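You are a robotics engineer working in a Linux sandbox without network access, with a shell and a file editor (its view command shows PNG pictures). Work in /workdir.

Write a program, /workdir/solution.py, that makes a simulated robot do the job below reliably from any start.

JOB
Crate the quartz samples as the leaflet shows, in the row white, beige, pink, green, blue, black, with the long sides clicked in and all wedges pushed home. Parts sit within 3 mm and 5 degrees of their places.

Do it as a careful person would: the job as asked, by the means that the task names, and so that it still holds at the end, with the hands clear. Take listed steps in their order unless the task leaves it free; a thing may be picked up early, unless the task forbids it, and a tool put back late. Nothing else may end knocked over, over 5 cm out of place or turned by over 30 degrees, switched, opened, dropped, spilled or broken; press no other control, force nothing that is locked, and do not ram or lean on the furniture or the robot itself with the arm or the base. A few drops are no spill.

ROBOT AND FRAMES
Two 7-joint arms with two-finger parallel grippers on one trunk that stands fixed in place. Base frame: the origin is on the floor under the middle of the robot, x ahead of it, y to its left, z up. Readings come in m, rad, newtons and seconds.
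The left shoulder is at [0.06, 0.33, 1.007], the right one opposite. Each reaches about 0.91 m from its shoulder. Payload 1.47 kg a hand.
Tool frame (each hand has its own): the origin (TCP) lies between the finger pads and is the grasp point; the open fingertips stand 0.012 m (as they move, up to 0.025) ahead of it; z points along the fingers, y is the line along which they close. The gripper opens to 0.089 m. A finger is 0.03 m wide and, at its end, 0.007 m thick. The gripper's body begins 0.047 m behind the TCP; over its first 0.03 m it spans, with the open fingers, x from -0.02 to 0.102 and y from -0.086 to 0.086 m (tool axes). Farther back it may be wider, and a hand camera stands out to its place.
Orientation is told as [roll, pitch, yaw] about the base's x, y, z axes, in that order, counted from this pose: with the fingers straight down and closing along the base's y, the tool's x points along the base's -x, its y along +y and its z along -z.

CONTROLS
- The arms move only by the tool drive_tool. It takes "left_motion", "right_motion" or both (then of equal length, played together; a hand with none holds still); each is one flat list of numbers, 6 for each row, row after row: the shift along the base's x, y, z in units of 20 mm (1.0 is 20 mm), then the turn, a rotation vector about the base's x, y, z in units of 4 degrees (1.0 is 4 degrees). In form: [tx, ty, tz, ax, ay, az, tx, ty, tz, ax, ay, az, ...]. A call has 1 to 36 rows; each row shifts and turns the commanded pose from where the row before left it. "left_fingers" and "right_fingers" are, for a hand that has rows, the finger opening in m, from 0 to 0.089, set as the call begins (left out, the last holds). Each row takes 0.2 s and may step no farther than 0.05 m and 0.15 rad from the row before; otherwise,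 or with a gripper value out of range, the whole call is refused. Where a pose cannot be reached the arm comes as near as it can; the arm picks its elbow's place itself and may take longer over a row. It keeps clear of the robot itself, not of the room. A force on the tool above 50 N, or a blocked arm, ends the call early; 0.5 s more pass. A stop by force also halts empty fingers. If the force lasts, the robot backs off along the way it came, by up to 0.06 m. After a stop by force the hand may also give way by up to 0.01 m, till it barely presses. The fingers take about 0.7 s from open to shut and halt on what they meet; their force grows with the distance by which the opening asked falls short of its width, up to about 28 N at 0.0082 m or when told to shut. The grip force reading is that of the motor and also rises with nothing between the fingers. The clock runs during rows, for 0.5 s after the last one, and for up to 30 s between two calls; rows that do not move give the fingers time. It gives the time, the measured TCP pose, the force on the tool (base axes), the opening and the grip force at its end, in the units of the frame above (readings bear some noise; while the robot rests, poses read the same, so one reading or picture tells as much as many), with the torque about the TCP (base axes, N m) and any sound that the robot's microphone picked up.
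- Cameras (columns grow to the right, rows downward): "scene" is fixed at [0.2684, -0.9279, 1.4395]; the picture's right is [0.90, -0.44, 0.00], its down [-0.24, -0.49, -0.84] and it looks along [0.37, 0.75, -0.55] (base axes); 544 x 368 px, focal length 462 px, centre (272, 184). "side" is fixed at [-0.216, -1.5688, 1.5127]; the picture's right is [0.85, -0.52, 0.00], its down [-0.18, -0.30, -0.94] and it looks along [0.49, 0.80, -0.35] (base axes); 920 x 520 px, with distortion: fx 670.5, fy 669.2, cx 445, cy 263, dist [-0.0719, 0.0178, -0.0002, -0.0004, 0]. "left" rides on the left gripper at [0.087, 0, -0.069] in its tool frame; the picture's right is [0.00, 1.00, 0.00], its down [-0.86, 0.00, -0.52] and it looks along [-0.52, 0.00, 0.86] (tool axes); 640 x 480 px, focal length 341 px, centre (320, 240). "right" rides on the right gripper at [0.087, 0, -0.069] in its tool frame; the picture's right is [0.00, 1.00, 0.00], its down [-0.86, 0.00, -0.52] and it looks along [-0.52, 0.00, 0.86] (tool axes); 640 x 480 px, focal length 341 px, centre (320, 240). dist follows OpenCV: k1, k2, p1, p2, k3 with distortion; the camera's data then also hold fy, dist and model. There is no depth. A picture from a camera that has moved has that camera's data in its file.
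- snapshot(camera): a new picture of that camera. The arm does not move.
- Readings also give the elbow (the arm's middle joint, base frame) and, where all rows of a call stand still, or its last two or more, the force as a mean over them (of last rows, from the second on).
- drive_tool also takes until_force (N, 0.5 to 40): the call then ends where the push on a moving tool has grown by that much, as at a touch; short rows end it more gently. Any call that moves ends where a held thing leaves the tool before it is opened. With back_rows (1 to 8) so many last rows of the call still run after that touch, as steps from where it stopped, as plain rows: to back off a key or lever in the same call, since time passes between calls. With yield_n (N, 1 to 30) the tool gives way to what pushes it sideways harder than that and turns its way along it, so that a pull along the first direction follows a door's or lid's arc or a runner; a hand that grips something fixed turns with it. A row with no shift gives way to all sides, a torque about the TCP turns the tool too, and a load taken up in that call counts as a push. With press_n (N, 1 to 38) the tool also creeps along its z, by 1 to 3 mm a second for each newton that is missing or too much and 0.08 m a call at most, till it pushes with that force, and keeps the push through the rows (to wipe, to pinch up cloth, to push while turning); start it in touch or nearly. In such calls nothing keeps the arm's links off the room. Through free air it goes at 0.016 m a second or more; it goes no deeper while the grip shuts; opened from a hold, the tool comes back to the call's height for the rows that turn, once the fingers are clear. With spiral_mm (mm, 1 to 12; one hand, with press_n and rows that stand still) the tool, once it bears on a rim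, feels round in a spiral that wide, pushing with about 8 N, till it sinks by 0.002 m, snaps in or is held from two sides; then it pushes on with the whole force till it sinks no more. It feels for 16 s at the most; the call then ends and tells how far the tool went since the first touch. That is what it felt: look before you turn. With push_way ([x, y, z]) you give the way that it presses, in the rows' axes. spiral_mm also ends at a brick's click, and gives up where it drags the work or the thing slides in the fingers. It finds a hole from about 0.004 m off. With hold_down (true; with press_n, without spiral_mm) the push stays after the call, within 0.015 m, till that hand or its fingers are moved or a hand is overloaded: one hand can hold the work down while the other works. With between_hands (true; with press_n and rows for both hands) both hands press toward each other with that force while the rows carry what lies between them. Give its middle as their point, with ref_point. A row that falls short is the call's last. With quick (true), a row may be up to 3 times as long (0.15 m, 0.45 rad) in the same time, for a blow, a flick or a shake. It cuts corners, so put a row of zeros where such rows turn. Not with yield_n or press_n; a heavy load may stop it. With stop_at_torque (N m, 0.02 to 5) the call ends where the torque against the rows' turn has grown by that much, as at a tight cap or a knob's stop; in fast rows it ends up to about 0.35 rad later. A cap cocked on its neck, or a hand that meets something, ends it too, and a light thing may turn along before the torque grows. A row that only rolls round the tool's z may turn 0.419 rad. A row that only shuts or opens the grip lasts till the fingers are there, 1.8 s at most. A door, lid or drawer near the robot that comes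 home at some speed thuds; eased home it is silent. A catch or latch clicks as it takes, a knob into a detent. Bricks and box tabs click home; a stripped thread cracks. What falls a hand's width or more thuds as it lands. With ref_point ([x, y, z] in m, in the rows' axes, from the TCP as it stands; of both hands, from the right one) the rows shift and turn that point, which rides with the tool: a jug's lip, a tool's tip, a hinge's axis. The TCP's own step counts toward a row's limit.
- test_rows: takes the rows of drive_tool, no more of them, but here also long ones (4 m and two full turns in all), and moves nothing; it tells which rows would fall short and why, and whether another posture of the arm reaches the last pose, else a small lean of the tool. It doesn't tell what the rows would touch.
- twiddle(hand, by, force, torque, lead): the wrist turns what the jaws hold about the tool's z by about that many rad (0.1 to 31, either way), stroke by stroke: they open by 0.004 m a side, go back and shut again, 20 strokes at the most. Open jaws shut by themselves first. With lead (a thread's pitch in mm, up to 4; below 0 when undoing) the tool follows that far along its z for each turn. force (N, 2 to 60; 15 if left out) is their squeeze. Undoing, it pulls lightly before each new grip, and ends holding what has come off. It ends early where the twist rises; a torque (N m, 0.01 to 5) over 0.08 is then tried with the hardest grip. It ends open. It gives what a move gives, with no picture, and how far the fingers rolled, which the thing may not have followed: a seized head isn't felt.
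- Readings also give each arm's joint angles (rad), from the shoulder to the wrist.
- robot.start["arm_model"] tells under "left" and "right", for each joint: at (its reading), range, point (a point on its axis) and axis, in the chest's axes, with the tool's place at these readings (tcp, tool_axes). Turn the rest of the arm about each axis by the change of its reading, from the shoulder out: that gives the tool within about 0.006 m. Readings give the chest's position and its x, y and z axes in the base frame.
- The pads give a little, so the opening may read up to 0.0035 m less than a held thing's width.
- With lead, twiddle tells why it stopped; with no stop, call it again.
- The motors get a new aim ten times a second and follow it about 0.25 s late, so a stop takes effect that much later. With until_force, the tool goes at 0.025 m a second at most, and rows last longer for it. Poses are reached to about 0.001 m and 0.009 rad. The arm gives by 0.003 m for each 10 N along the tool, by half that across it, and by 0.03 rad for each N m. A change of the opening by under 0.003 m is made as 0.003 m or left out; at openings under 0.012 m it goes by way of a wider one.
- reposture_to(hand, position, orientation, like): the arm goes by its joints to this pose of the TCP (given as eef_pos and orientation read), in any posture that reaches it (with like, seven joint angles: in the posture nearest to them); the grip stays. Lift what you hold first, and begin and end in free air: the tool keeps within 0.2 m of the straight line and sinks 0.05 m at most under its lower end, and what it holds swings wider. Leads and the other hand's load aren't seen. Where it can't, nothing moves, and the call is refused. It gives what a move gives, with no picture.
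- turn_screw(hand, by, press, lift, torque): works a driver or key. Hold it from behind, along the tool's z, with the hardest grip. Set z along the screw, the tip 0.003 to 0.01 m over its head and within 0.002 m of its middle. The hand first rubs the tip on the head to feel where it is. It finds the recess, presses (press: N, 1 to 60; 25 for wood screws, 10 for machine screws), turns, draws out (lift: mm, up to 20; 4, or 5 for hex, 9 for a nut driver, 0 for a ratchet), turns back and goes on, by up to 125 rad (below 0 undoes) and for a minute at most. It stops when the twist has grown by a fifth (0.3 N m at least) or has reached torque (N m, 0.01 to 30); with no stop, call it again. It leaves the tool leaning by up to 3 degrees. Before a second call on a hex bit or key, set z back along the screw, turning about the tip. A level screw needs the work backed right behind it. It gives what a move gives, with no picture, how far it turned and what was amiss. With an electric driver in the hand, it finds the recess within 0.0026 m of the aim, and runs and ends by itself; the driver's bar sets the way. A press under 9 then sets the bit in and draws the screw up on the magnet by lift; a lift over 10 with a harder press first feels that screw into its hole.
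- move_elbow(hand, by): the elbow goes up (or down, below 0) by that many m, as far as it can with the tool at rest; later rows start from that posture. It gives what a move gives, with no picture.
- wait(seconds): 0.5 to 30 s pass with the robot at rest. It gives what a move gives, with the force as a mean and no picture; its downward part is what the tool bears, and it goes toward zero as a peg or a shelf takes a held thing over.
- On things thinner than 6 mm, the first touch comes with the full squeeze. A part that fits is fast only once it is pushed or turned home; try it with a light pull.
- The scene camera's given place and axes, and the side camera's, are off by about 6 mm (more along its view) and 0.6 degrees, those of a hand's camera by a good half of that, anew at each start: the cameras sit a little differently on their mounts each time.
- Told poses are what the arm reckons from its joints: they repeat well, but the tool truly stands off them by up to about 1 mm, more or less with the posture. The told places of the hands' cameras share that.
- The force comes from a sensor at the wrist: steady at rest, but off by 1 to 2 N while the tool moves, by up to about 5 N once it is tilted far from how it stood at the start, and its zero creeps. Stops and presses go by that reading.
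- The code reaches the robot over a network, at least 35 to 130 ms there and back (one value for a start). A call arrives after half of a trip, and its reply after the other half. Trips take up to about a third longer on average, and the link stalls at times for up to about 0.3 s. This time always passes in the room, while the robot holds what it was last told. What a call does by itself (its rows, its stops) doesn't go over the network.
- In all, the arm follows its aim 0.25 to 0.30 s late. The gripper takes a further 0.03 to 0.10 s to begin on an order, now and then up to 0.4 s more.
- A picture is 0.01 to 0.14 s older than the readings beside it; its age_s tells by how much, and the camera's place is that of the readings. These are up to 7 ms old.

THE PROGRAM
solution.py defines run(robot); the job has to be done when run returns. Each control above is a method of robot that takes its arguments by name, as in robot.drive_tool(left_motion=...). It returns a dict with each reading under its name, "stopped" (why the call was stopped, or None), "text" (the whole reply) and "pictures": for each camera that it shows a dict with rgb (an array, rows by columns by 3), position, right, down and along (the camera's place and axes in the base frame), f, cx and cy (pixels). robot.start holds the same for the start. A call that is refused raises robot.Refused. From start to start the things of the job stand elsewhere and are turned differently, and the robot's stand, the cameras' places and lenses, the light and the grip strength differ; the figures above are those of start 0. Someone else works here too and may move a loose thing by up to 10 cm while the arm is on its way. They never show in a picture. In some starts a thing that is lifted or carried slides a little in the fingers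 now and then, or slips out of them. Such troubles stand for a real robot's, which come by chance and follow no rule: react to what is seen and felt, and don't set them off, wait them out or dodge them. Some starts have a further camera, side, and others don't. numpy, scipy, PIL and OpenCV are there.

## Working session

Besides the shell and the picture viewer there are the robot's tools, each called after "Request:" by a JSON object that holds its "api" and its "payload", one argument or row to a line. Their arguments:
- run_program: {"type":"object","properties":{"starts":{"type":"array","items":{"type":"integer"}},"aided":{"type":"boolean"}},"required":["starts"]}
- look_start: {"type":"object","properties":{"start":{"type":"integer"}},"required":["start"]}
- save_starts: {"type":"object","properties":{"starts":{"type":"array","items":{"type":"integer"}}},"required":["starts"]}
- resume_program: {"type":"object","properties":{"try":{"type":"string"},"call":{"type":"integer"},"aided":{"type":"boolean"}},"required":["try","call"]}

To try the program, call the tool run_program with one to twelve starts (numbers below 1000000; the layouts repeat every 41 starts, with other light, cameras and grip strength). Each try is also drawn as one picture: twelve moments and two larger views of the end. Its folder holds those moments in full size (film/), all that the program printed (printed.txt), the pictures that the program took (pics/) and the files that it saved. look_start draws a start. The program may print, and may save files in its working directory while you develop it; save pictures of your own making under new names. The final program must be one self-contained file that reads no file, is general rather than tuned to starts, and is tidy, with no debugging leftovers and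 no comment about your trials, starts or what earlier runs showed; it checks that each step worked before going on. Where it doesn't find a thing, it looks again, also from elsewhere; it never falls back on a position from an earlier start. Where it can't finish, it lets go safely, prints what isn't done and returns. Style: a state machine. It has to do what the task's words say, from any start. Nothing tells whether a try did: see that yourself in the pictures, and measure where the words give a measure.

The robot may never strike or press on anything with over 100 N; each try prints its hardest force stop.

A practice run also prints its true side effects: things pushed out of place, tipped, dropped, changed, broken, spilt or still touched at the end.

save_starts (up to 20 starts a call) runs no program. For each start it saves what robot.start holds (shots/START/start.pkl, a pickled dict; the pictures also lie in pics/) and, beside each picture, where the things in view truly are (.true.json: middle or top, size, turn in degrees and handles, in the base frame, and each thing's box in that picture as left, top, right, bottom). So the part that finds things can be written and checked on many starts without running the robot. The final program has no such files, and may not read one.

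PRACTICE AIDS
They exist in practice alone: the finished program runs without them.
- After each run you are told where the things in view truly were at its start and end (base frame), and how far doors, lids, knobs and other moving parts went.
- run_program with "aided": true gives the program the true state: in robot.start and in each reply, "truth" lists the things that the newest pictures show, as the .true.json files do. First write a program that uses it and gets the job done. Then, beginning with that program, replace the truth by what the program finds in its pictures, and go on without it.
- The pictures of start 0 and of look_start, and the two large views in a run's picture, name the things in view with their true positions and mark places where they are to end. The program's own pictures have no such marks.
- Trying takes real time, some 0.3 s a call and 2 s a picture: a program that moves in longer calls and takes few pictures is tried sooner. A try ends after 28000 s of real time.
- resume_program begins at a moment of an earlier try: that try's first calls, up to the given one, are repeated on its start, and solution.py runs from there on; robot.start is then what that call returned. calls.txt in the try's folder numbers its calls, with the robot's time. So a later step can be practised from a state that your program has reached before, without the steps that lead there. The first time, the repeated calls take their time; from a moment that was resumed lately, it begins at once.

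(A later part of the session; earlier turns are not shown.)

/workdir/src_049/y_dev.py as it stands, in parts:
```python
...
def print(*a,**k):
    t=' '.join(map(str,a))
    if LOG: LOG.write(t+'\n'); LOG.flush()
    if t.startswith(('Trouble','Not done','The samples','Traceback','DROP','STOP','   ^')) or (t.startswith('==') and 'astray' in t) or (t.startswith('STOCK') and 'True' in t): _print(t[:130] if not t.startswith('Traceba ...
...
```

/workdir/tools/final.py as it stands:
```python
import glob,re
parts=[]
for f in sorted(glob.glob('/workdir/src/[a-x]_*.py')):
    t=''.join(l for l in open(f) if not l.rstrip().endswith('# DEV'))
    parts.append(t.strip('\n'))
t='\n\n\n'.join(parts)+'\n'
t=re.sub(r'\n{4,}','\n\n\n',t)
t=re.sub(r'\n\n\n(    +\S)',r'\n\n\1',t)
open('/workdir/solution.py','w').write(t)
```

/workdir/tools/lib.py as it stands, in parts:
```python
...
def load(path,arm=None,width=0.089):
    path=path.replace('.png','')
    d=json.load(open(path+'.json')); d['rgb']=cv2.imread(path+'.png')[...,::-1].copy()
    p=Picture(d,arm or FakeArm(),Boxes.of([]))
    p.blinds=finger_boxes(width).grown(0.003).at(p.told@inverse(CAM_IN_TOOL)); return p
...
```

Request:
{"api": "run_program", "payload": {
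  "starts": [565,534]
}}

```text
start 565: the program ran to its end; ended at 1445 s after 523 calls; force stops 0; side effects: none; picture: runs/051_start565/film.png
truly, at the start (base frame, m): notched comb middle [0.5, 0.02, 0.766], turned -90.0 degrees; short crate end middle [0.562, 0.33, 0.798], turned 0.0 degrees; padded batten middle [0.689, 0.208, 0.747], turned -9.0 degrees; notched comb middle [0.544, 0.02, 0.766], turned -90.0 degrees; short crate end middle [0.738, 0.33, 0.798], turned 0.0 degrees; padded batten middle [0.825, 0.041, 0.747], turned -83.0 degrees; white quartz sample middle [0.675, -0.195, 0.786], turned -90.0 degrees; beige quartz sample middle [0.525, -0.195, 0.786], turned -90.0 degrees; pink quartz sample middle [0.775, -0.195, 0.786], turned -90.0 degrees; green quartz sample middle [0.575, -0.195, 0.786], turned -90.0 degrees; blue quartz sample middle [0.725, -0.195, 0.786], turned -90.0 degrees; black quartz sample middle [0.625, -0.195, 0.786], turned -90.0 degrees; slotted crate lid middle [0.649, -0.408, 0.753], turned -13.0 degrees; red crate wedge middle [0.637, 0.515, 0.75], turned -114.0 degrees; red crate wedge middle [0.465, 0.119, 0.75], turned 178.0 degrees; red crate wedge middle [0.52, 0.184, 0.75], turned -101.0 degrees
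truly, at the end (base frame, m): notched comb middle [0.649, 0.021, 0.785], turned 90.0 degrees; short crate end middle [0.676, 0.125, 0.828], turned 0.0 degrees; padded batten middle [0.649, 0.02, 0.872], turned 90.0 degrees; notched comb middle [0.701, 0.021, 0.785], turned 90.0 degrees; short crate end middle [0.675, -0.084, 0.828], turned 0.0 degrees; padded batten middle [0.701, 0.019, 0.872], turned -90.0 degrees; white quartz sample middle [0.674, 0.104, 0.824], turned 180.0 degrees; beige quartz sample middle [0.676, 0.07, 0.824], turned 0.0 degrees; pink quartz sample middle [0.676, 0.038, 0.824], turned 180.0 degrees; green quartz sample middle [0.676, 0.004, 0.824], turned 180.0 degrees; blue quartz sample middle [0.676, -0.028, 0.824], turned 180.0 degrees; black quartz sample middle [0.674, -0.061, 0.824], turned 180.0 degrees; slotted crate lid middle [0.676, 0.021, 0.894], turned 90.0 degrees; red crate wedge middle [0.621, 0.075, 0.899], turned -90.0 degrees; red crate wedge middle [0.729, -0.035, 0.899], turned 90.0 degrees; red crate wedge middle [0.621, -0.035, 0.899], turned -90.0 degrees
Trouble in approach: the batten isn't seen where it was
   ^ 41
Trouble in approach: the batten isn't seen where it was
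   ^ 62
Trouble in approach: the batten isn't seen where it was
   ^ 80
Trouble in approach: the batten isn't seen where it was
   ^ 100
Trouble in carry: stopped on the way: stopped in row 13 (left hand): the held thing left the tool; the commanded pose is now the m
   ^ 463
STOCK wedge True 0 [517.  398.2 755. ] [ 0.    1.   -0.03]
== #481 HAND fetch wedge fetch-astray w10: left tilt21 lean-90 tw0 x41 z5 open34 cost5.8
== #494 near left wedge fetch-astray w18: right tilt8 lean0 tw0 x-9 z28 open42 cost0.5
The samples are crated.

start 534: the program ran to its end; ended at 927 s after 391 calls; force stops 0; side effects: none; picture: runs/051_start534/film.png
truly, at the start (base frame, m): notched comb middle [0.45, 0.02, 0.766], turned -90.0 degrees; short crate end middle [0.512, 0.33, 0.798], turned 0.0 degrees; padded batten middle [0.65, 0.51, 0.747], turned 164.0 degrees; notched comb middle [0.494, 0.02, 0.766], turned -90.0 degrees; short crate end middle [0.688, 0.33, 0.798], turned 0.0 degrees; padded batten middle [0.787, 0.181, 0.747], turned 67.0 degrees; white quartz sample middle [0.625, -0.195, 0.786], turned -90.0 degrees; beige quartz sample middle [0.475, -0.195, 0.786], turned -90.0 degrees; pink quartz sample middle [0.725, -0.195, 0.786], turned -90.0 degrees; green quartz sample middle [0.525, -0.195, 0.786], turned -90.0 degrees; blue quartz sample middle [0.675, -0.195, 0.786], turned -90.0 degrees; black quartz sample middle [0.575, -0.195, 0.786], turned -90.0 degrees; slotted crate lid middle [0.613, -0.396, 0.753], turned -177.0 degrees; red crate wedge middle [0.41, -0.037, 0.75], turned 178.0 degrees; red crate wedge middle [0.657, 0.229, 0.75], turned 60.0 degrees; red crate wedge middle [0.502, 0.205, 0.75], turned -8.0 degrees
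truly, at the end (base frame, m): notched comb middle [0.599, 0.02, 0.785], turned -90.0 degrees; short crate end middle [0.625, 0.125, 0.828], turned 0.0 degrees; notched comb middle [0.651, 0.02, 0.785], turned 90.0 degrees; short crate end middle [0.625, -0.084, 0.828], turned 0.0 degrees; padded batten middle [0.652, 0.019, 0.872], turned -90.0 degrees; white quartz sample middle [0.626, 0.103, 0.824], turned 180.0 degrees; beige quartz sample middle [0.626, 0.069, 0.824], turned 0.0 degrees; pink quartz sample middle [0.627, 0.037, 0.824], turned 180.0 degrees; green quartz sample middle [0.626, 0.003, 0.824], turned 0.0 degrees; blue quartz sample middle [0.626, -0.029, 0.824], turned 0.0 degrees; black quartz sample middle [0.626, -0.062, 0.824], turned 0.0 degrees; slotted crate lid middle [0.625, 0.021, 0.894], turned -90.0 degrees; red crate wedge middle [0.679, -0.034, 0.899], turned 90.0 degrees; red crate wedge middle [0.679, 0.075, 0.899], turned 90.0 degrees; red crate wedge middle [0.571, -0.035, 0.899], turned -90.0 degrees; red crate wedge middle [0.571, 0.076, 0.899], turned -91.0 degrees
The samples are crated.
```

```bash
cd /workdir; awk '/-- survey/{f=1} /far comb:/{f=0} f' runs/051_start565/log.txt | grep -v "stand " | cut -c1-150 | grep -v "^   #" | head -90; python3 - <<'EOF'
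import cv2,numpy as np,glob
fs=sorted(glob.glob('runs/051_start565/ov_*.jpg'))[:6]; print(fs)
ims=[cv2.resize(cv2.imread(f),(640,480),interpolation=cv2.INTER_AREA) for f in fs]
cv2.imwrite('view/a.png',np.vstack([np.hstack(ims[:3]),np.hstack(ims[3:])]))
EOF
```

```text
-- survey 37
   found lid 0.65 1575
   found batten 0.71 1203
   found batten 0.7 1015
   found wedge 0.64 1126
   found wedge 0.61 874
   found wedge 0.64 395
   found wedge 0.7 193
-- clear_the_way 37
      lid [ 647. -408.  741.] 167
      batten [687. 208. 740.] 171
      batten [822.  41. 740.] 97
      wedge [503. 186. 740.] -11
      wedge [464. 134. 740.] -92
      wedge [ 478. -266.  740.] 102
      wedge [621. 520. 740.] -24
      ['beige', 'green', 'black', 'white', 'blue', 'pink'] station [672.91  20.31 776.3 ]
== #37 fetch batten: left tilt-41 lean-9 tw15 x7 z33 open39 cost6.0
   fit part [-0.4 -1.8 -0.5 -0.  -0.1  0.1] share 0.54 n 95 doubt [0.6 0.1 0.3 0.5 0.5 0.1]
Trouble in approach: the batten isn't seen where it was

   ^ 41
-- recover 41
-- search 41
   fit crate [-0.3 -0.4  0.   0.   0.  -0.1] share 0.90 n 860 doubt [0.  0.1 0.1 0.  0.  0. ] crate-station [-0.3 -0.4  0.  -0.1]
   found batten 0.7 548
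STOCK batten False 0 [823.6  41.4 747.8] [0. 0. 1.]
-- inspect 58
-- clear_the_way 58
      lid [ 648. -406.  741.] 167
      batten [686. 207. 740.] 171
      wedge [503. 186. 740.] -11
      wedge [464. 134. 740.] -92
      wedge [ 478. -266.  740.] 102
      wedge [621. 520. 740.] -24
      batten [824.  41. 740.] -83
      ['beige', 'green', 'black', 'white', 'blue', 'pink'] station [672.91  20.31 776.3 ]
== #58 fetch batten: left tilt41 lean9 tw15 x-7 z33 open39 cost6.0
   fit part [ 1.2  1.8  0.   0.  -0.  -0.2] share 0.29 n 96 doubt [1.6 0.2 0.7 0.5 0.5 0.2]
Trouble in approach: the batten isn't seen where it was

   ^ 62
-- recover 62
-- search 62
   fit crate [ 0.1  0.1 -0.2 -0.   0.   0.1] share 0.85 n 917 doubt [0.  0.1 0.1 0.  0.  0. ] crate-station [-0.3 -0.2 -0.1 -0. ]
   found batten 0.7 483
STOCK batten False 0 [821.6 -36.9 747.8] [0. 0. 1.]
-- inspect 77
-- clear_the_way 77
      lid [ 649. -407.  740.] 167
      batten [686. 207. 741.] 171
      wedge [503. 186. 741.] -11
      wedge [464. 134. 740.] -92
      wedge [ 478. -266.  740.] 102
      wedge [621. 520. 740.] -24
      batten [822. -37. 740.] -83
      ['beige', 'green', 'black', 'white', 'blue', 'pink'] station [672.91  20.31 776.3 ]
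== #77 fetch batten: left tilt41 lean9 tw0 x-82 z37 open38 cost8.6
   fit part [0.2 0.8 0.  0.  0.  0.8] share 0.40 n 71 doubt [0.2 0.2 0.7 0.5 0.5 0.2]
Trouble in approach: the batten isn't seen where it was

   ^ 80
-- recover 80
-- search 80
   fit crate [-0.   0.1  0.2 -0.   0.  -0.1] share 0.87 n 794 doubt [0.  0.1 0.1 0.  0.  0.1] crate-station [-0.3 -0.1  0.1 -0.1]
   found batten 0.69 610
STOCK batten False 0 [821.4 -36.9 747.8] [0. 0. 1.]
-- inspect 98
-- clear_the_way 98
      lid [ 649. -407.  740.] 167
      batten [687. 208. 740.] 171
      wedge [503. 188. 741.] -12
      wedge [464. 134. 740.] -92
      wedge [ 478. -266.  740.] 102
      wedge [621. 520. 740.] -24
      batten [821. -37. 740.] -83
      ['beige', 'green', 'black', 'white', 'blue', 'pink'] station [672.91  20.31 776.3 ]
== #98 fetch batten: left tilt41 lean9 tw15 x-47 z33 open29 cost7.5
   fit part [ 0.3  0.5  0.  -0.  -0.  -1. ] share 0.34 n 77 doubt [0.5 0.2 0.7 0.5 0.5 0.2]
Trouble in approach: the batten isn't seen where it was

   ^ 100
-- recover 100
-- search 100
   fit crate [-0.  -0.  -0.2 -0.   0.   0. ] share 0.90 n 783 doubt [0.  0.1 0.1 0.  0.  0. ] crate-station [-0.3 -0.1 -0.1 -0.1]
   found batten 0.69 570
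STOCK batten False 0 [821.3 -36.8 747.8] [0. 0. 1.]
-- inspect 116
-- clear_the_way 116
      lid [ 649. -407.  740.] 167
['runs/051_start565/ov_041.jpg', 'runs/051_start565/ov_062.jpg', 'runs/051_start565/ov_080.jpg', 'runs/051_start565/ov_100.jpg', 'runs/051_start565/ov_118.jpg', 'runs/051_start565/ov_128.jpg']
```

View /workdir/view/a.png

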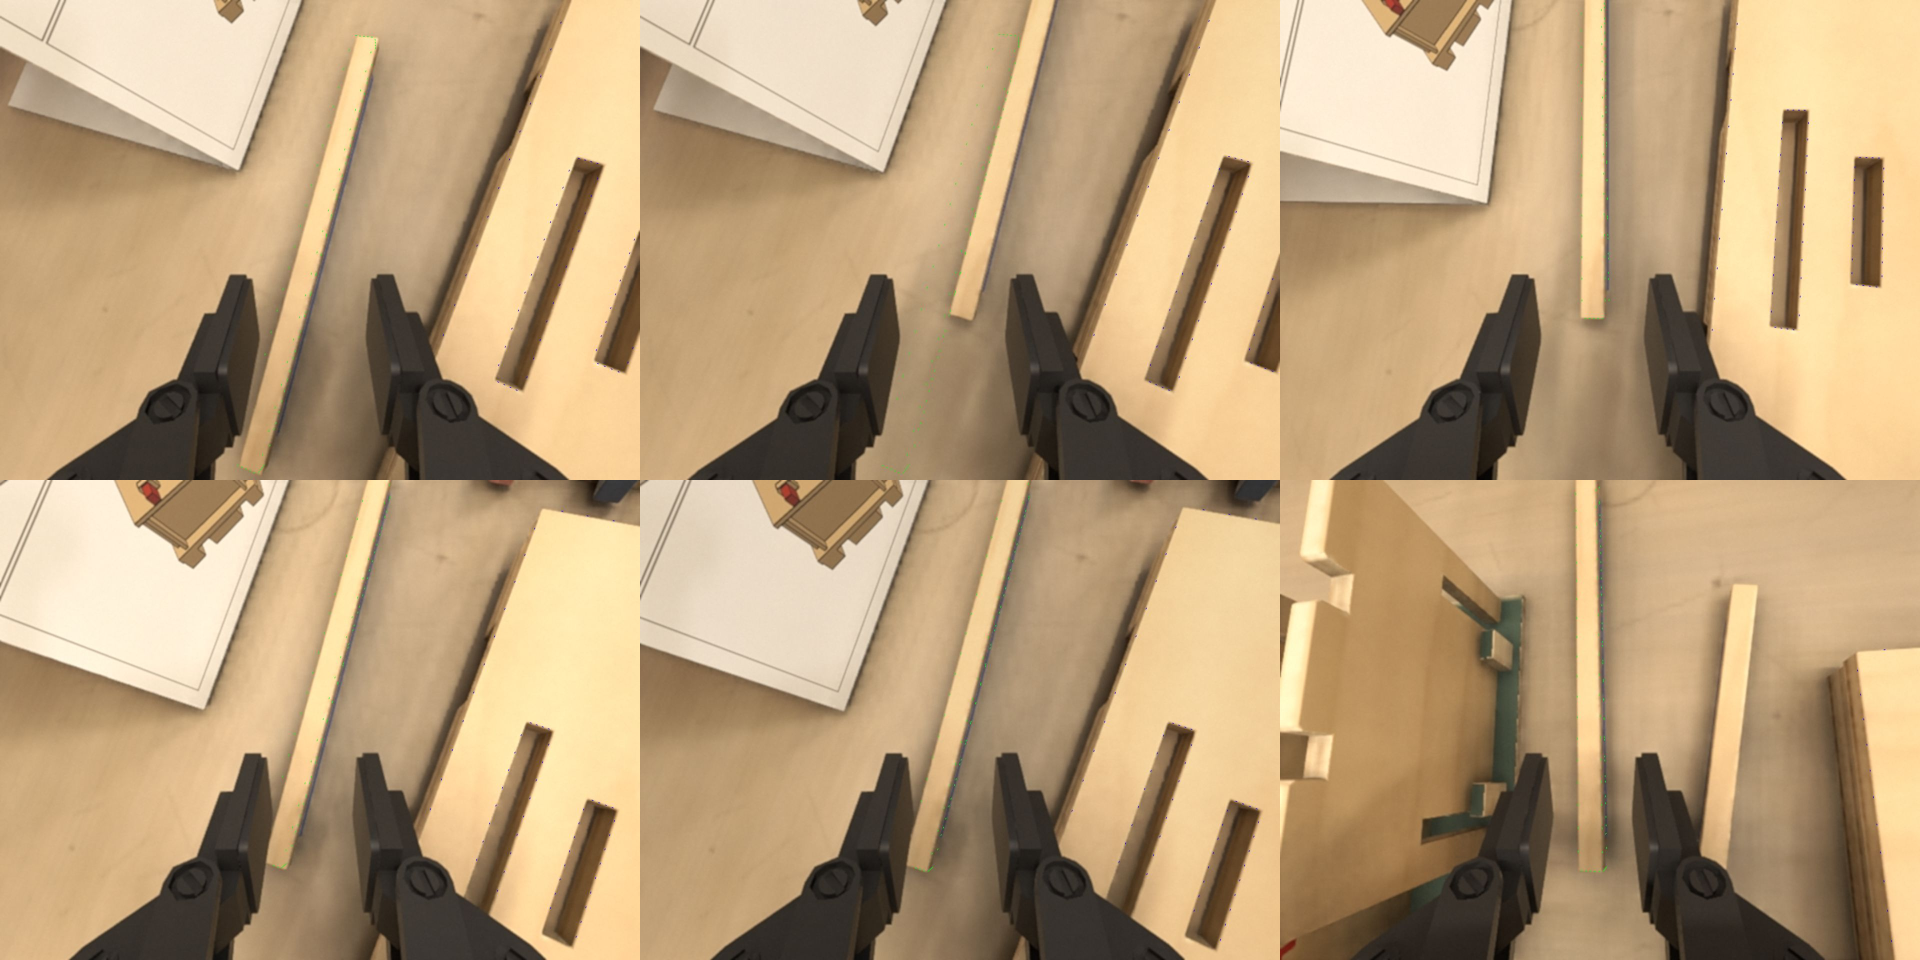

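```bash
cd /workdir; grep -n "def approach" -A34 src/h_job.py; python3 - <<'EOF'
import glob,json,numpy as np
for run in('049_start534','050_start565','050_start572'):
    d='runs/'+run; calls=[l.split() for l in open(d+'/calls.txt')]
    snaps=[int(c[0]) for c in calls if c[-1]=='snapshot']
    files=dict(zip(snaps,sorted([f for f in glob.glob(d+'/pics/*.png') if '/000_' not in f],key=lambda f:int(f.split('/')[-1].split('_')[0]))))
    print(run)
    for i,c in enumerate(calls):
        if c[-1]=='reposture_to' and i>3:
            prev=max(s for s in snaps if s<int(c[0])); j=json.load(open(files[prev][:-3]+'json'))
            print('  ',c[0],c[1],'prev snap',prev,files[prev].split('/')[-1],np.round(j['position'],3),' '.join(x[-1][:4]+':'+x[1] for x in calls[prev:i+4]))
EOF
grep -l "fell short" runs/0[345]*/log.txt
```

```text
297:    def approach(self):
298-        """Bring the hand close to the part and see exactly where it is; from above as well, if that leaves a doubt."""
299-        plan = self.plan
300-        arm, part = plan.arm, plan.part
301-        self.take_turn(arm)
302-        pictures, fit = self.look_before_pick()
303-        if part.sunk:
304-            in_doubt = not fit.is_sure(0.5) or distance_between(part.pose, fit.pose) > 2 * MM
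305-        else:
306-            in_doubt = fit.share > 0.4 and not fit.is_sure(0)
307-        if in_doubt and not part.astray:
308-            earlier, from_above = fit, self.look_at(part.middle, (0.22, 0.28), 2, arm)
309-            pictures, fit = self.look_before_pick()
310-            if fit.share > earlier.share - 0.12:    # else it has been moved since
311-                pictures += from_above
312-                fit = self.refit(part, pictures, slack_of(part, 4, 4))
313-        will_do = fit.share > 0.4 and (part.sought or part.astray)
314-        if will_do or fit.is_sure(0.45 if part.sunk or part.kind is LID else 0.6):
315-            moved, part.pose = np.linalg.norm(step_between(part.pose, fit.pose)[0]), fit.pose
316-            if moved > 0.02 and not part.astray:
317-                raise Trouble(f"the {part.kind.name} has been moved")
318-        elif arm.partner.held:
319-            self.check_hold(arm.partner)
320-        elif not (part.astray and fit.count < 12):
321-            self.lose(part)
322-            raise Trouble(f"the {part.kind.name} isn't seen where it was")
323-        part.sought = False
324-        return self.grip if plan.grip.width else self.shove
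325-
326-    def close_in(self):
327-        """Bring the fingers gently to their place at the part."""
328-        plan = self.plan
329-        arm, start = plan.arm, shifted(plan.pick, plan.run_up)
330-        plan.part.misses += 1
331-        arm.follow([start, shifted(plan.pick, 0.04 * unit(plan.run_up))], pace=0.015)
049_start534
   200 496.5 prev snap 195 231_right.png [0.47  0.014 0.933] move:480.1 driv:488.0 driv:489.0 driv:490.5 repo:496.5 driv:498.3 snap:498.4 driv:507.0
050_start565
   312 807.5 prev snap 308 353_left.png [0.711 0.216 0.927] move:796.5 driv:799.6 driv:801.5 repo:807.5 driv:814.5 driv:816.1 snap:816.2
   443 1202.5 prev snap 440 492_right.png [ 0.372 -0.167  0.975] move:1191.8 driv:1199.2 repo:1202.5 driv:1208.5 snap:1208.6 driv:1210.1
050_start572
   459 1125.2 prev snap 452 505_left.png [ 0.408 -0.116  0.909] driv:1111.4 driv:1113.8 driv:1115.4 driv:1117.2 driv:1119.5 driv:1122.5 repo:1125.2 snap:1125.2 driv:1140.9 snap:1140.9
```

```bash
cd /workdir; cat > solution.py <<'EOF'
import numpy as np
def run(robot):
    s=robot.start
    print('\n'.join(l[:260] for l in s['text'].split('\n') if not l.startswith(('left_','right_','chest'))))
    for h in('left','right'): print(h,s[h+'_eef_pos'],s[h+'_orientation'],np.degrees(s[h+'_joint angles']).round(),s[h+'_elbow'],s[h+'_force'])
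EOF
sed -n 194,203p runs/049_start534/calls.txt; sed -n 306,316p runs/050_start565/calls.txt; sed -n 450,461p runs/050_start572/calls.txt
```

```text
194 479.1 s drive_tool
195 479.2 s snapshot
196 480.1 s move_elbow
197 488.0 s drive_tool
198 489.0 s drive_tool
199 490.5 s drive_tool
200 496.5 s reposture_to
201 498.3 s drive_tool
202 498.4 s snapshot
203 507.0 s drive_tool
306 792.7 s drive_tool
307 794.8 s drive_tool
308 794.8 s snapshot
309 796.5 s move_elbow
310 799.6 s drive_tool
311 801.5 s drive_tool
312 807.5 s reposture_to
313 814.5 s drive_tool
314 816.1 s drive_tool
315 816.2 s snapshot
316 817.5 s move_elbow
450 1108.9 s drive_tool
451 1110.1 s drive_tool
452 1110.2 s snapshot
453 1111.4 s drive_tool
454 1113.8 s drive_tool
455 1115.4 s drive_tool
456 1117.2 s drive_tool
457 1119.5 s drive_tool
458 1122.5 s drive_tool
459 1125.2 s reposture_to
460 1125.2 s snapshot
461 1140.9 s drive_tool
```

Request:
{"api": "resume_program", "payload": {
  "try": "049_start534",
  "call": 197
}}

```text
start 534: the program ran to its end; ended at 488 s after 0 calls; force stops 0; side effects: cr side0 is still touched; picture: runs/052_start534/film.png
truly, at the start (base frame, m): notched comb middle [0.45, 0.02, 0.766], turned -90.0 degrees; short crate end middle [0.512, 0.33, 0.798], turned 0.0 degrees; padded batten middle [0.65, 0.51, 0.747], turned 164.0 degrees; notched comb middle [0.494, 0.02, 0.766], turned -90.0 degrees; short crate end middle [0.688, 0.33, 0.798], turned 0.0 degrees; padded batten middle [0.787, 0.181, 0.747], turned 67.0 degrees; white quartz sample middle [0.625, -0.195, 0.786], turned -90.0 degrees; beige quartz sample middle [0.475, -0.195, 0.786], turned -90.0 degrees; pink quartz sample middle [0.725, -0.195, 0.786], turned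 -90.0 degrees; green quartz sample middle [0.525, -0.195, 0.786], turned -90.0 degrees; blue quartz sample middle [0.675, -0.195, 0.786], turned -90.0 degrees; black quartz sample middle [0.575, -0.195, 0.786], turned -90.0 degrees; slotted crate lid middle [0.613, -0.396, 0.753], turned -177.0 degrees; red crate wedge middle [0.41, -0.037, 0.75], turned 178.0 degrees; red crate wedge middle [0.657, 0.229, 0.75], turned 60.0 degrees; red crate wedge middle [0.502, 0.205, 0.75], turned -8.0 degrees
truly, at the end (base frame, m): notched comb middle [0.599, 0.02, 0.785], turned -90.0 degrees; short crate end middle [0.512, 0.33, 0.798], turned 0.0 degrees; padded batten middle [0.65, 0.51, 0.747], turned 164.0 degrees; notched comb middle [0.651, 0.02, 0.785], turned -90.0 degrees; short crate end middle [0.688, 0.33, 0.798], turned 0.0 degrees; padded batten middle [0.754, 0.187, 0.747], turned -46.0 degrees; white quartz sample middle [0.626, 0.102, 0.824], turned 180.0 degrees; beige quartz sample middle [0.625, 0.069, 0.824], turned 0.0 degrees; pink quartz sample middle [0.625, 0.037, 0.824], turned 180.0 degrees; green quartz sample middle [0.625, 0.004, 0.824], turned 0.0 degrees; blue quartz sample middle [0.625, -0.029, 0.824], turned 0.0 degrees; black quartz sample middle [0.626, -0.062, 0.824], turned 0.0 degrees; slotted crate lid middle [0.613, -0.396, 0.753], turned -177.0 degrees; red crate wedge middle [0.41, -0.037, 0.75], turned 178.0 degrees; red crate wedge middle [0.657, 0.229, 0.75], turned 60.0 degrees; red crate wedge middle [0.502, 0.205, 0.75], turned -8.0 degrees
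clock: 488.0
right joints allow a turn about the tool's z of: [1.047, -5.236]
left [0.6793, 0.0245, 0.9233] [0.004, 0.422, 1.574] [ 19.  41.   0.  71.  26.  63. -81.] [0.277, 0.2531, 1.195] [0.3, -0.1, -1.2]
right [0.5474, -0.4812, 1.0513] [0.016, 0.224, -2.916] [-166.  -49.   98.   66. -119.  -94.  116.] [0.293, -0.3241, 1.192] [-0.5, 0.3, -0.7]
```

Request:
{"api": "resume_program", "payload": {
  "try": "050_start565",
  "call": 310
}}

```text
start 565: the program ran to its end; ended at 800 s after 0 calls; force stops 0; side effects: none; picture: runs/053_start565/film.png
truly, at the start (base frame, m): notched comb middle [0.5, 0.02, 0.766], turned -90.0 degrees; short crate end middle [0.562, 0.33, 0.798], turned 0.0 degrees; padded batten middle [0.689, 0.208, 0.747], turned -9.0 degrees; notched comb middle [0.544, 0.02, 0.766], turned -90.0 degrees; short crate end middle [0.738, 0.33, 0.798], turned 0.0 degrees; padded batten middle [0.825, 0.041, 0.747], turned -83.0 degrees; white quartz sample middle [0.675, -0.195, 0.786], turned -90.0 degrees; beige quartz sample middle [0.525, -0.195, 0.786], turned -90.0 degrees; pink quartz sample middle [0.775, -0.195, 0.786], turned -90.0 degrees; green quartz sample middle [0.575, -0.195, 0.786], turned -90.0 degrees; blue quartz sample middle [0.725, -0.195, 0.786], turned -90.0 degrees; black quartz sample middle [0.625, -0.195, 0.786], turned -90.0 degrees; slotted crate lid middle [0.649, -0.408, 0.753], turned -13.0 degrees; red crate wedge middle [0.637, 0.515, 0.75], turned -114.0 degrees; red crate wedge middle [0.465, 0.119, 0.75], turned 178.0 degrees; red crate wedge middle [0.52, 0.184, 0.75], turned -101.0 degrees
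truly, at the end (base frame, m): notched comb middle [0.649, 0.02, 0.785], turned -89.0 degrees; short crate end middle [0.675, 0.125, 0.828], turned 0.0 degrees; padded batten middle [0.715, 0.216, 0.747], turned 0.0 degrees; notched comb middle [0.701, 0.02, 0.785], turned 90.0 degrees; short crate end middle [0.675, -0.084, 0.828], turned 0.0 degrees; padded batten middle [0.625, 0.268, 0.747], turned 1.0 degrees; white quartz sample middle [0.675, 0.102, 0.824], turned -179.0 degrees; beige quartz sample middle [0.676, 0.069, 0.824], turned 0.0 degrees; pink quartz sample middle [0.675, 0.037, 0.824], turned -180.0 degrees; green quartz sample middle [0.676, 0.004, 0.824], turned -180.0 degrees; blue quartz sample middle [0.677, -0.029, 0.824], turned -180.0 degrees; black quartz sample middle [0.675, -0.062, 0.824], turned -180.0 degrees; slotted crate lid middle [0.649, -0.408, 0.753], turned -13.0 degrees; red crate wedge middle [0.637, 0.515, 0.75], turned -114.0 degrees; red crate wedge middle [0.465, 0.119, 0.75], turned 178.0 degrees; red crate wedge middle [0.52, 0.184, 0.75], turned -101.0 degrees
clock: 799.6
left hand out of reach, approached as far as the arm can: row 11 (row 11: joint 6 at its end (1 is at the shoulder); short by 0.007 m and 0.017 rad)
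left joints allow a turn about the tool's z of: [6.109, -0.175]
left [0.57, 0.5084, 1.0315] [0.043, 0.124, -2.799] [ -13.   52.  -32.   31. -151.  -94.  171.] [0.3051, 0.4159, 1.152] [0.1, 0.8, -0.1]
right [0.5521, -0.5612, 1.0687] [-0.019, 0.049, 2.742] [ -8.  11. -21.  88.   6.  79.  -6.] [0.1619, -0.362, 1.285] [0.0, 0.0, 0.3]
```

```bash
cd /workdir; ls; wc -l solution.py src/*.py; ls runs | tail -8; cat tools/build.sh
```

```text
pics
runs
shots
solution.py
src
src_022
src_035
src_037
src_038
src_039
src_040
src_041
src_046
src_047
src_049
start0
tools
view
     5 solution.py
   159 src/a_geom.py
   298 src/b_model.py
   464 src/c_vision.py
   251 src/d_arm.py
   335 src/e_scene.py
   284 src/f_plan.py
   136 src/g_rescue.py
   689 src/h_job.py
   104 src/y_dev.py
     3 src/z_always.py
    20 src/z_drop.py
    25 src/z_exp1.py
    69 src/z_exp2.py
    16 src/z_exp3.py
     4 src/z_first.py
     9 src/z_one.py
     2 src/z_run.py
     7 src/z_samples.py
    16 src/z_shift.py
  2896 total
050_start581
050_start592
050_start601
050_start612
051_start534
051_start565
052_start534
053_start565
#!/bin/bash
# usage: build.sh [tail [run call]]
cd /workdir
if [ -z "$1" ]; then python3 tools/final.py
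else cat src/[a-x]_*.py src/y_dev.py src/$1.py > solution.py; fi
if [ -n "$2" ]; then python3 - $2 $3 >> solution.py <<'PY'
import pickle,sys,zlib,base64
st=pickle.load(open(f'/workdir/runs/{sys.argv[1]}/states.pkl','rb')); n=int(sys.argv[2])
print("STATE='"+base64.b64encode(zlib.compress(pickle.dumps((n,*st[n])))).decode()+"'")
print('resume at',n,st[n][0],file=sys.stderr)
PY
fi
if [ -n "$4" ]; then echo "FIRST=\"$4\"" >> solution.py; fi
python3 -c "import ast;ast.parse(open('/workdir/solution.py').read())"; wc -l solution.py
```

```bash
cd /workdir; diff -r src src_049 | head -200
```

```text
diff -r src/b_model.py src_049/b_model.py
155c155
< UPRIGHT, FLAT, OTHER_SIDE, UPSIDE_DOWN = (0, 0, 0), (90, 0, 0), (-90, 0, 0), (180, 0, 0)
---
> UPRIGHT, FLAT, UPSIDE_DOWN = (0, 0, 0), (90, 0, 0), (180, 0, 0)
203c203
<               pinches=[(-113, 113, -6, 6, 0, 15)], rests=(UPRIGHT, FLAT, OTHER_SIDE, UPSIDE_DOWN), proud=1, tilt=32)
---
>               pinches=[(-113, 113, -6, 6, 0, 15)], rests=(UPRIGHT, FLAT, UPSIDE_DOWN), proud=1, tilt=32)
211c211
<              rests=(UPRIGHT, FLAT, OTHER_SIDE, UPSIDE_DOWN, (0, -90, 0)), tilt=32)
---
>              rests=(UPRIGHT, FLAT, (-90, 0, 0), UPSIDE_DOWN, (0, -90, 0)), tilt=32)
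diff -r src/c_vision.py src_049/c_vision.py
29,32d28
<     def blue(self):
<         return self.smooth[..., 2] > 1.05 * self.smooth[..., 0]
< 
<     @functools.cached_property
259,276d254
< 
< 
< def pad_agreement(pose, pictures, obstacles):
<     """The share of a batten's visible faces that are blue on its pad, and not blue on its wood."""
<     solid = Boxes.joined([obstacles.grown(MM), BATTEN.shape.boxes.at(pose)])
<     wood, pad = np.split(apply(pose, BATTEN.shape.skin), 2)
<     agreed = np.concatenate([picture.values("blue", points, solid) == (points is pad)
<                              for picture in pictures for points in (wood, pad)])
<     return agreed.mean() if len(agreed) else 1.0
< 
< 
< def rolled_by_pad(pose, pictures, obstacles):
<     """A batten's edges match about as well if it is rolled over; its pad tells how it lies."""
<     guesses = [pose @ turned_about(height * MM * UP, (roll * DEG, 0, 0))
<                for roll in (0, 90, 180, 270) for height in (5, 7.5, 10)]
<     fits = [fit_edges(BATTEN.shape, guess, pictures, obstacles, (3, 2, 2, 1, 0.5, 0.5)) for guess in guesses]
<     best = max(fits, key=lambda fit: fit.share + pad_agreement(fit.pose, pictures, obstacles))
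<     return pose if best.pose[:3, 2] @ pose[:3, 2] > 0.7 else best.pose
diff -r src/e_scene.py src_049/e_scene.py
266,267d265
<         if kind is BATTEN:
<             part.pose = rolled_by_pad(part.pose, pictures, scene.solids(part))
diff -r src/h_job.py src_049/h_job.py
520,521c520
<                 and np.linalg.norm(miss[3:]) < 4 * DEG
<                 and (part.kind is not BATTEN or pad_agreement(fit.pose, pictures, self.scene.solids(part)) > 0.5))
---
>                 and np.linalg.norm(miss[3:]) < 4 * DEG)
565,566d563
<         if part.kind is BATTEN:
<             part.pose = rolled_by_pad(part.pose, pictures, self.scene.solids(part))
```

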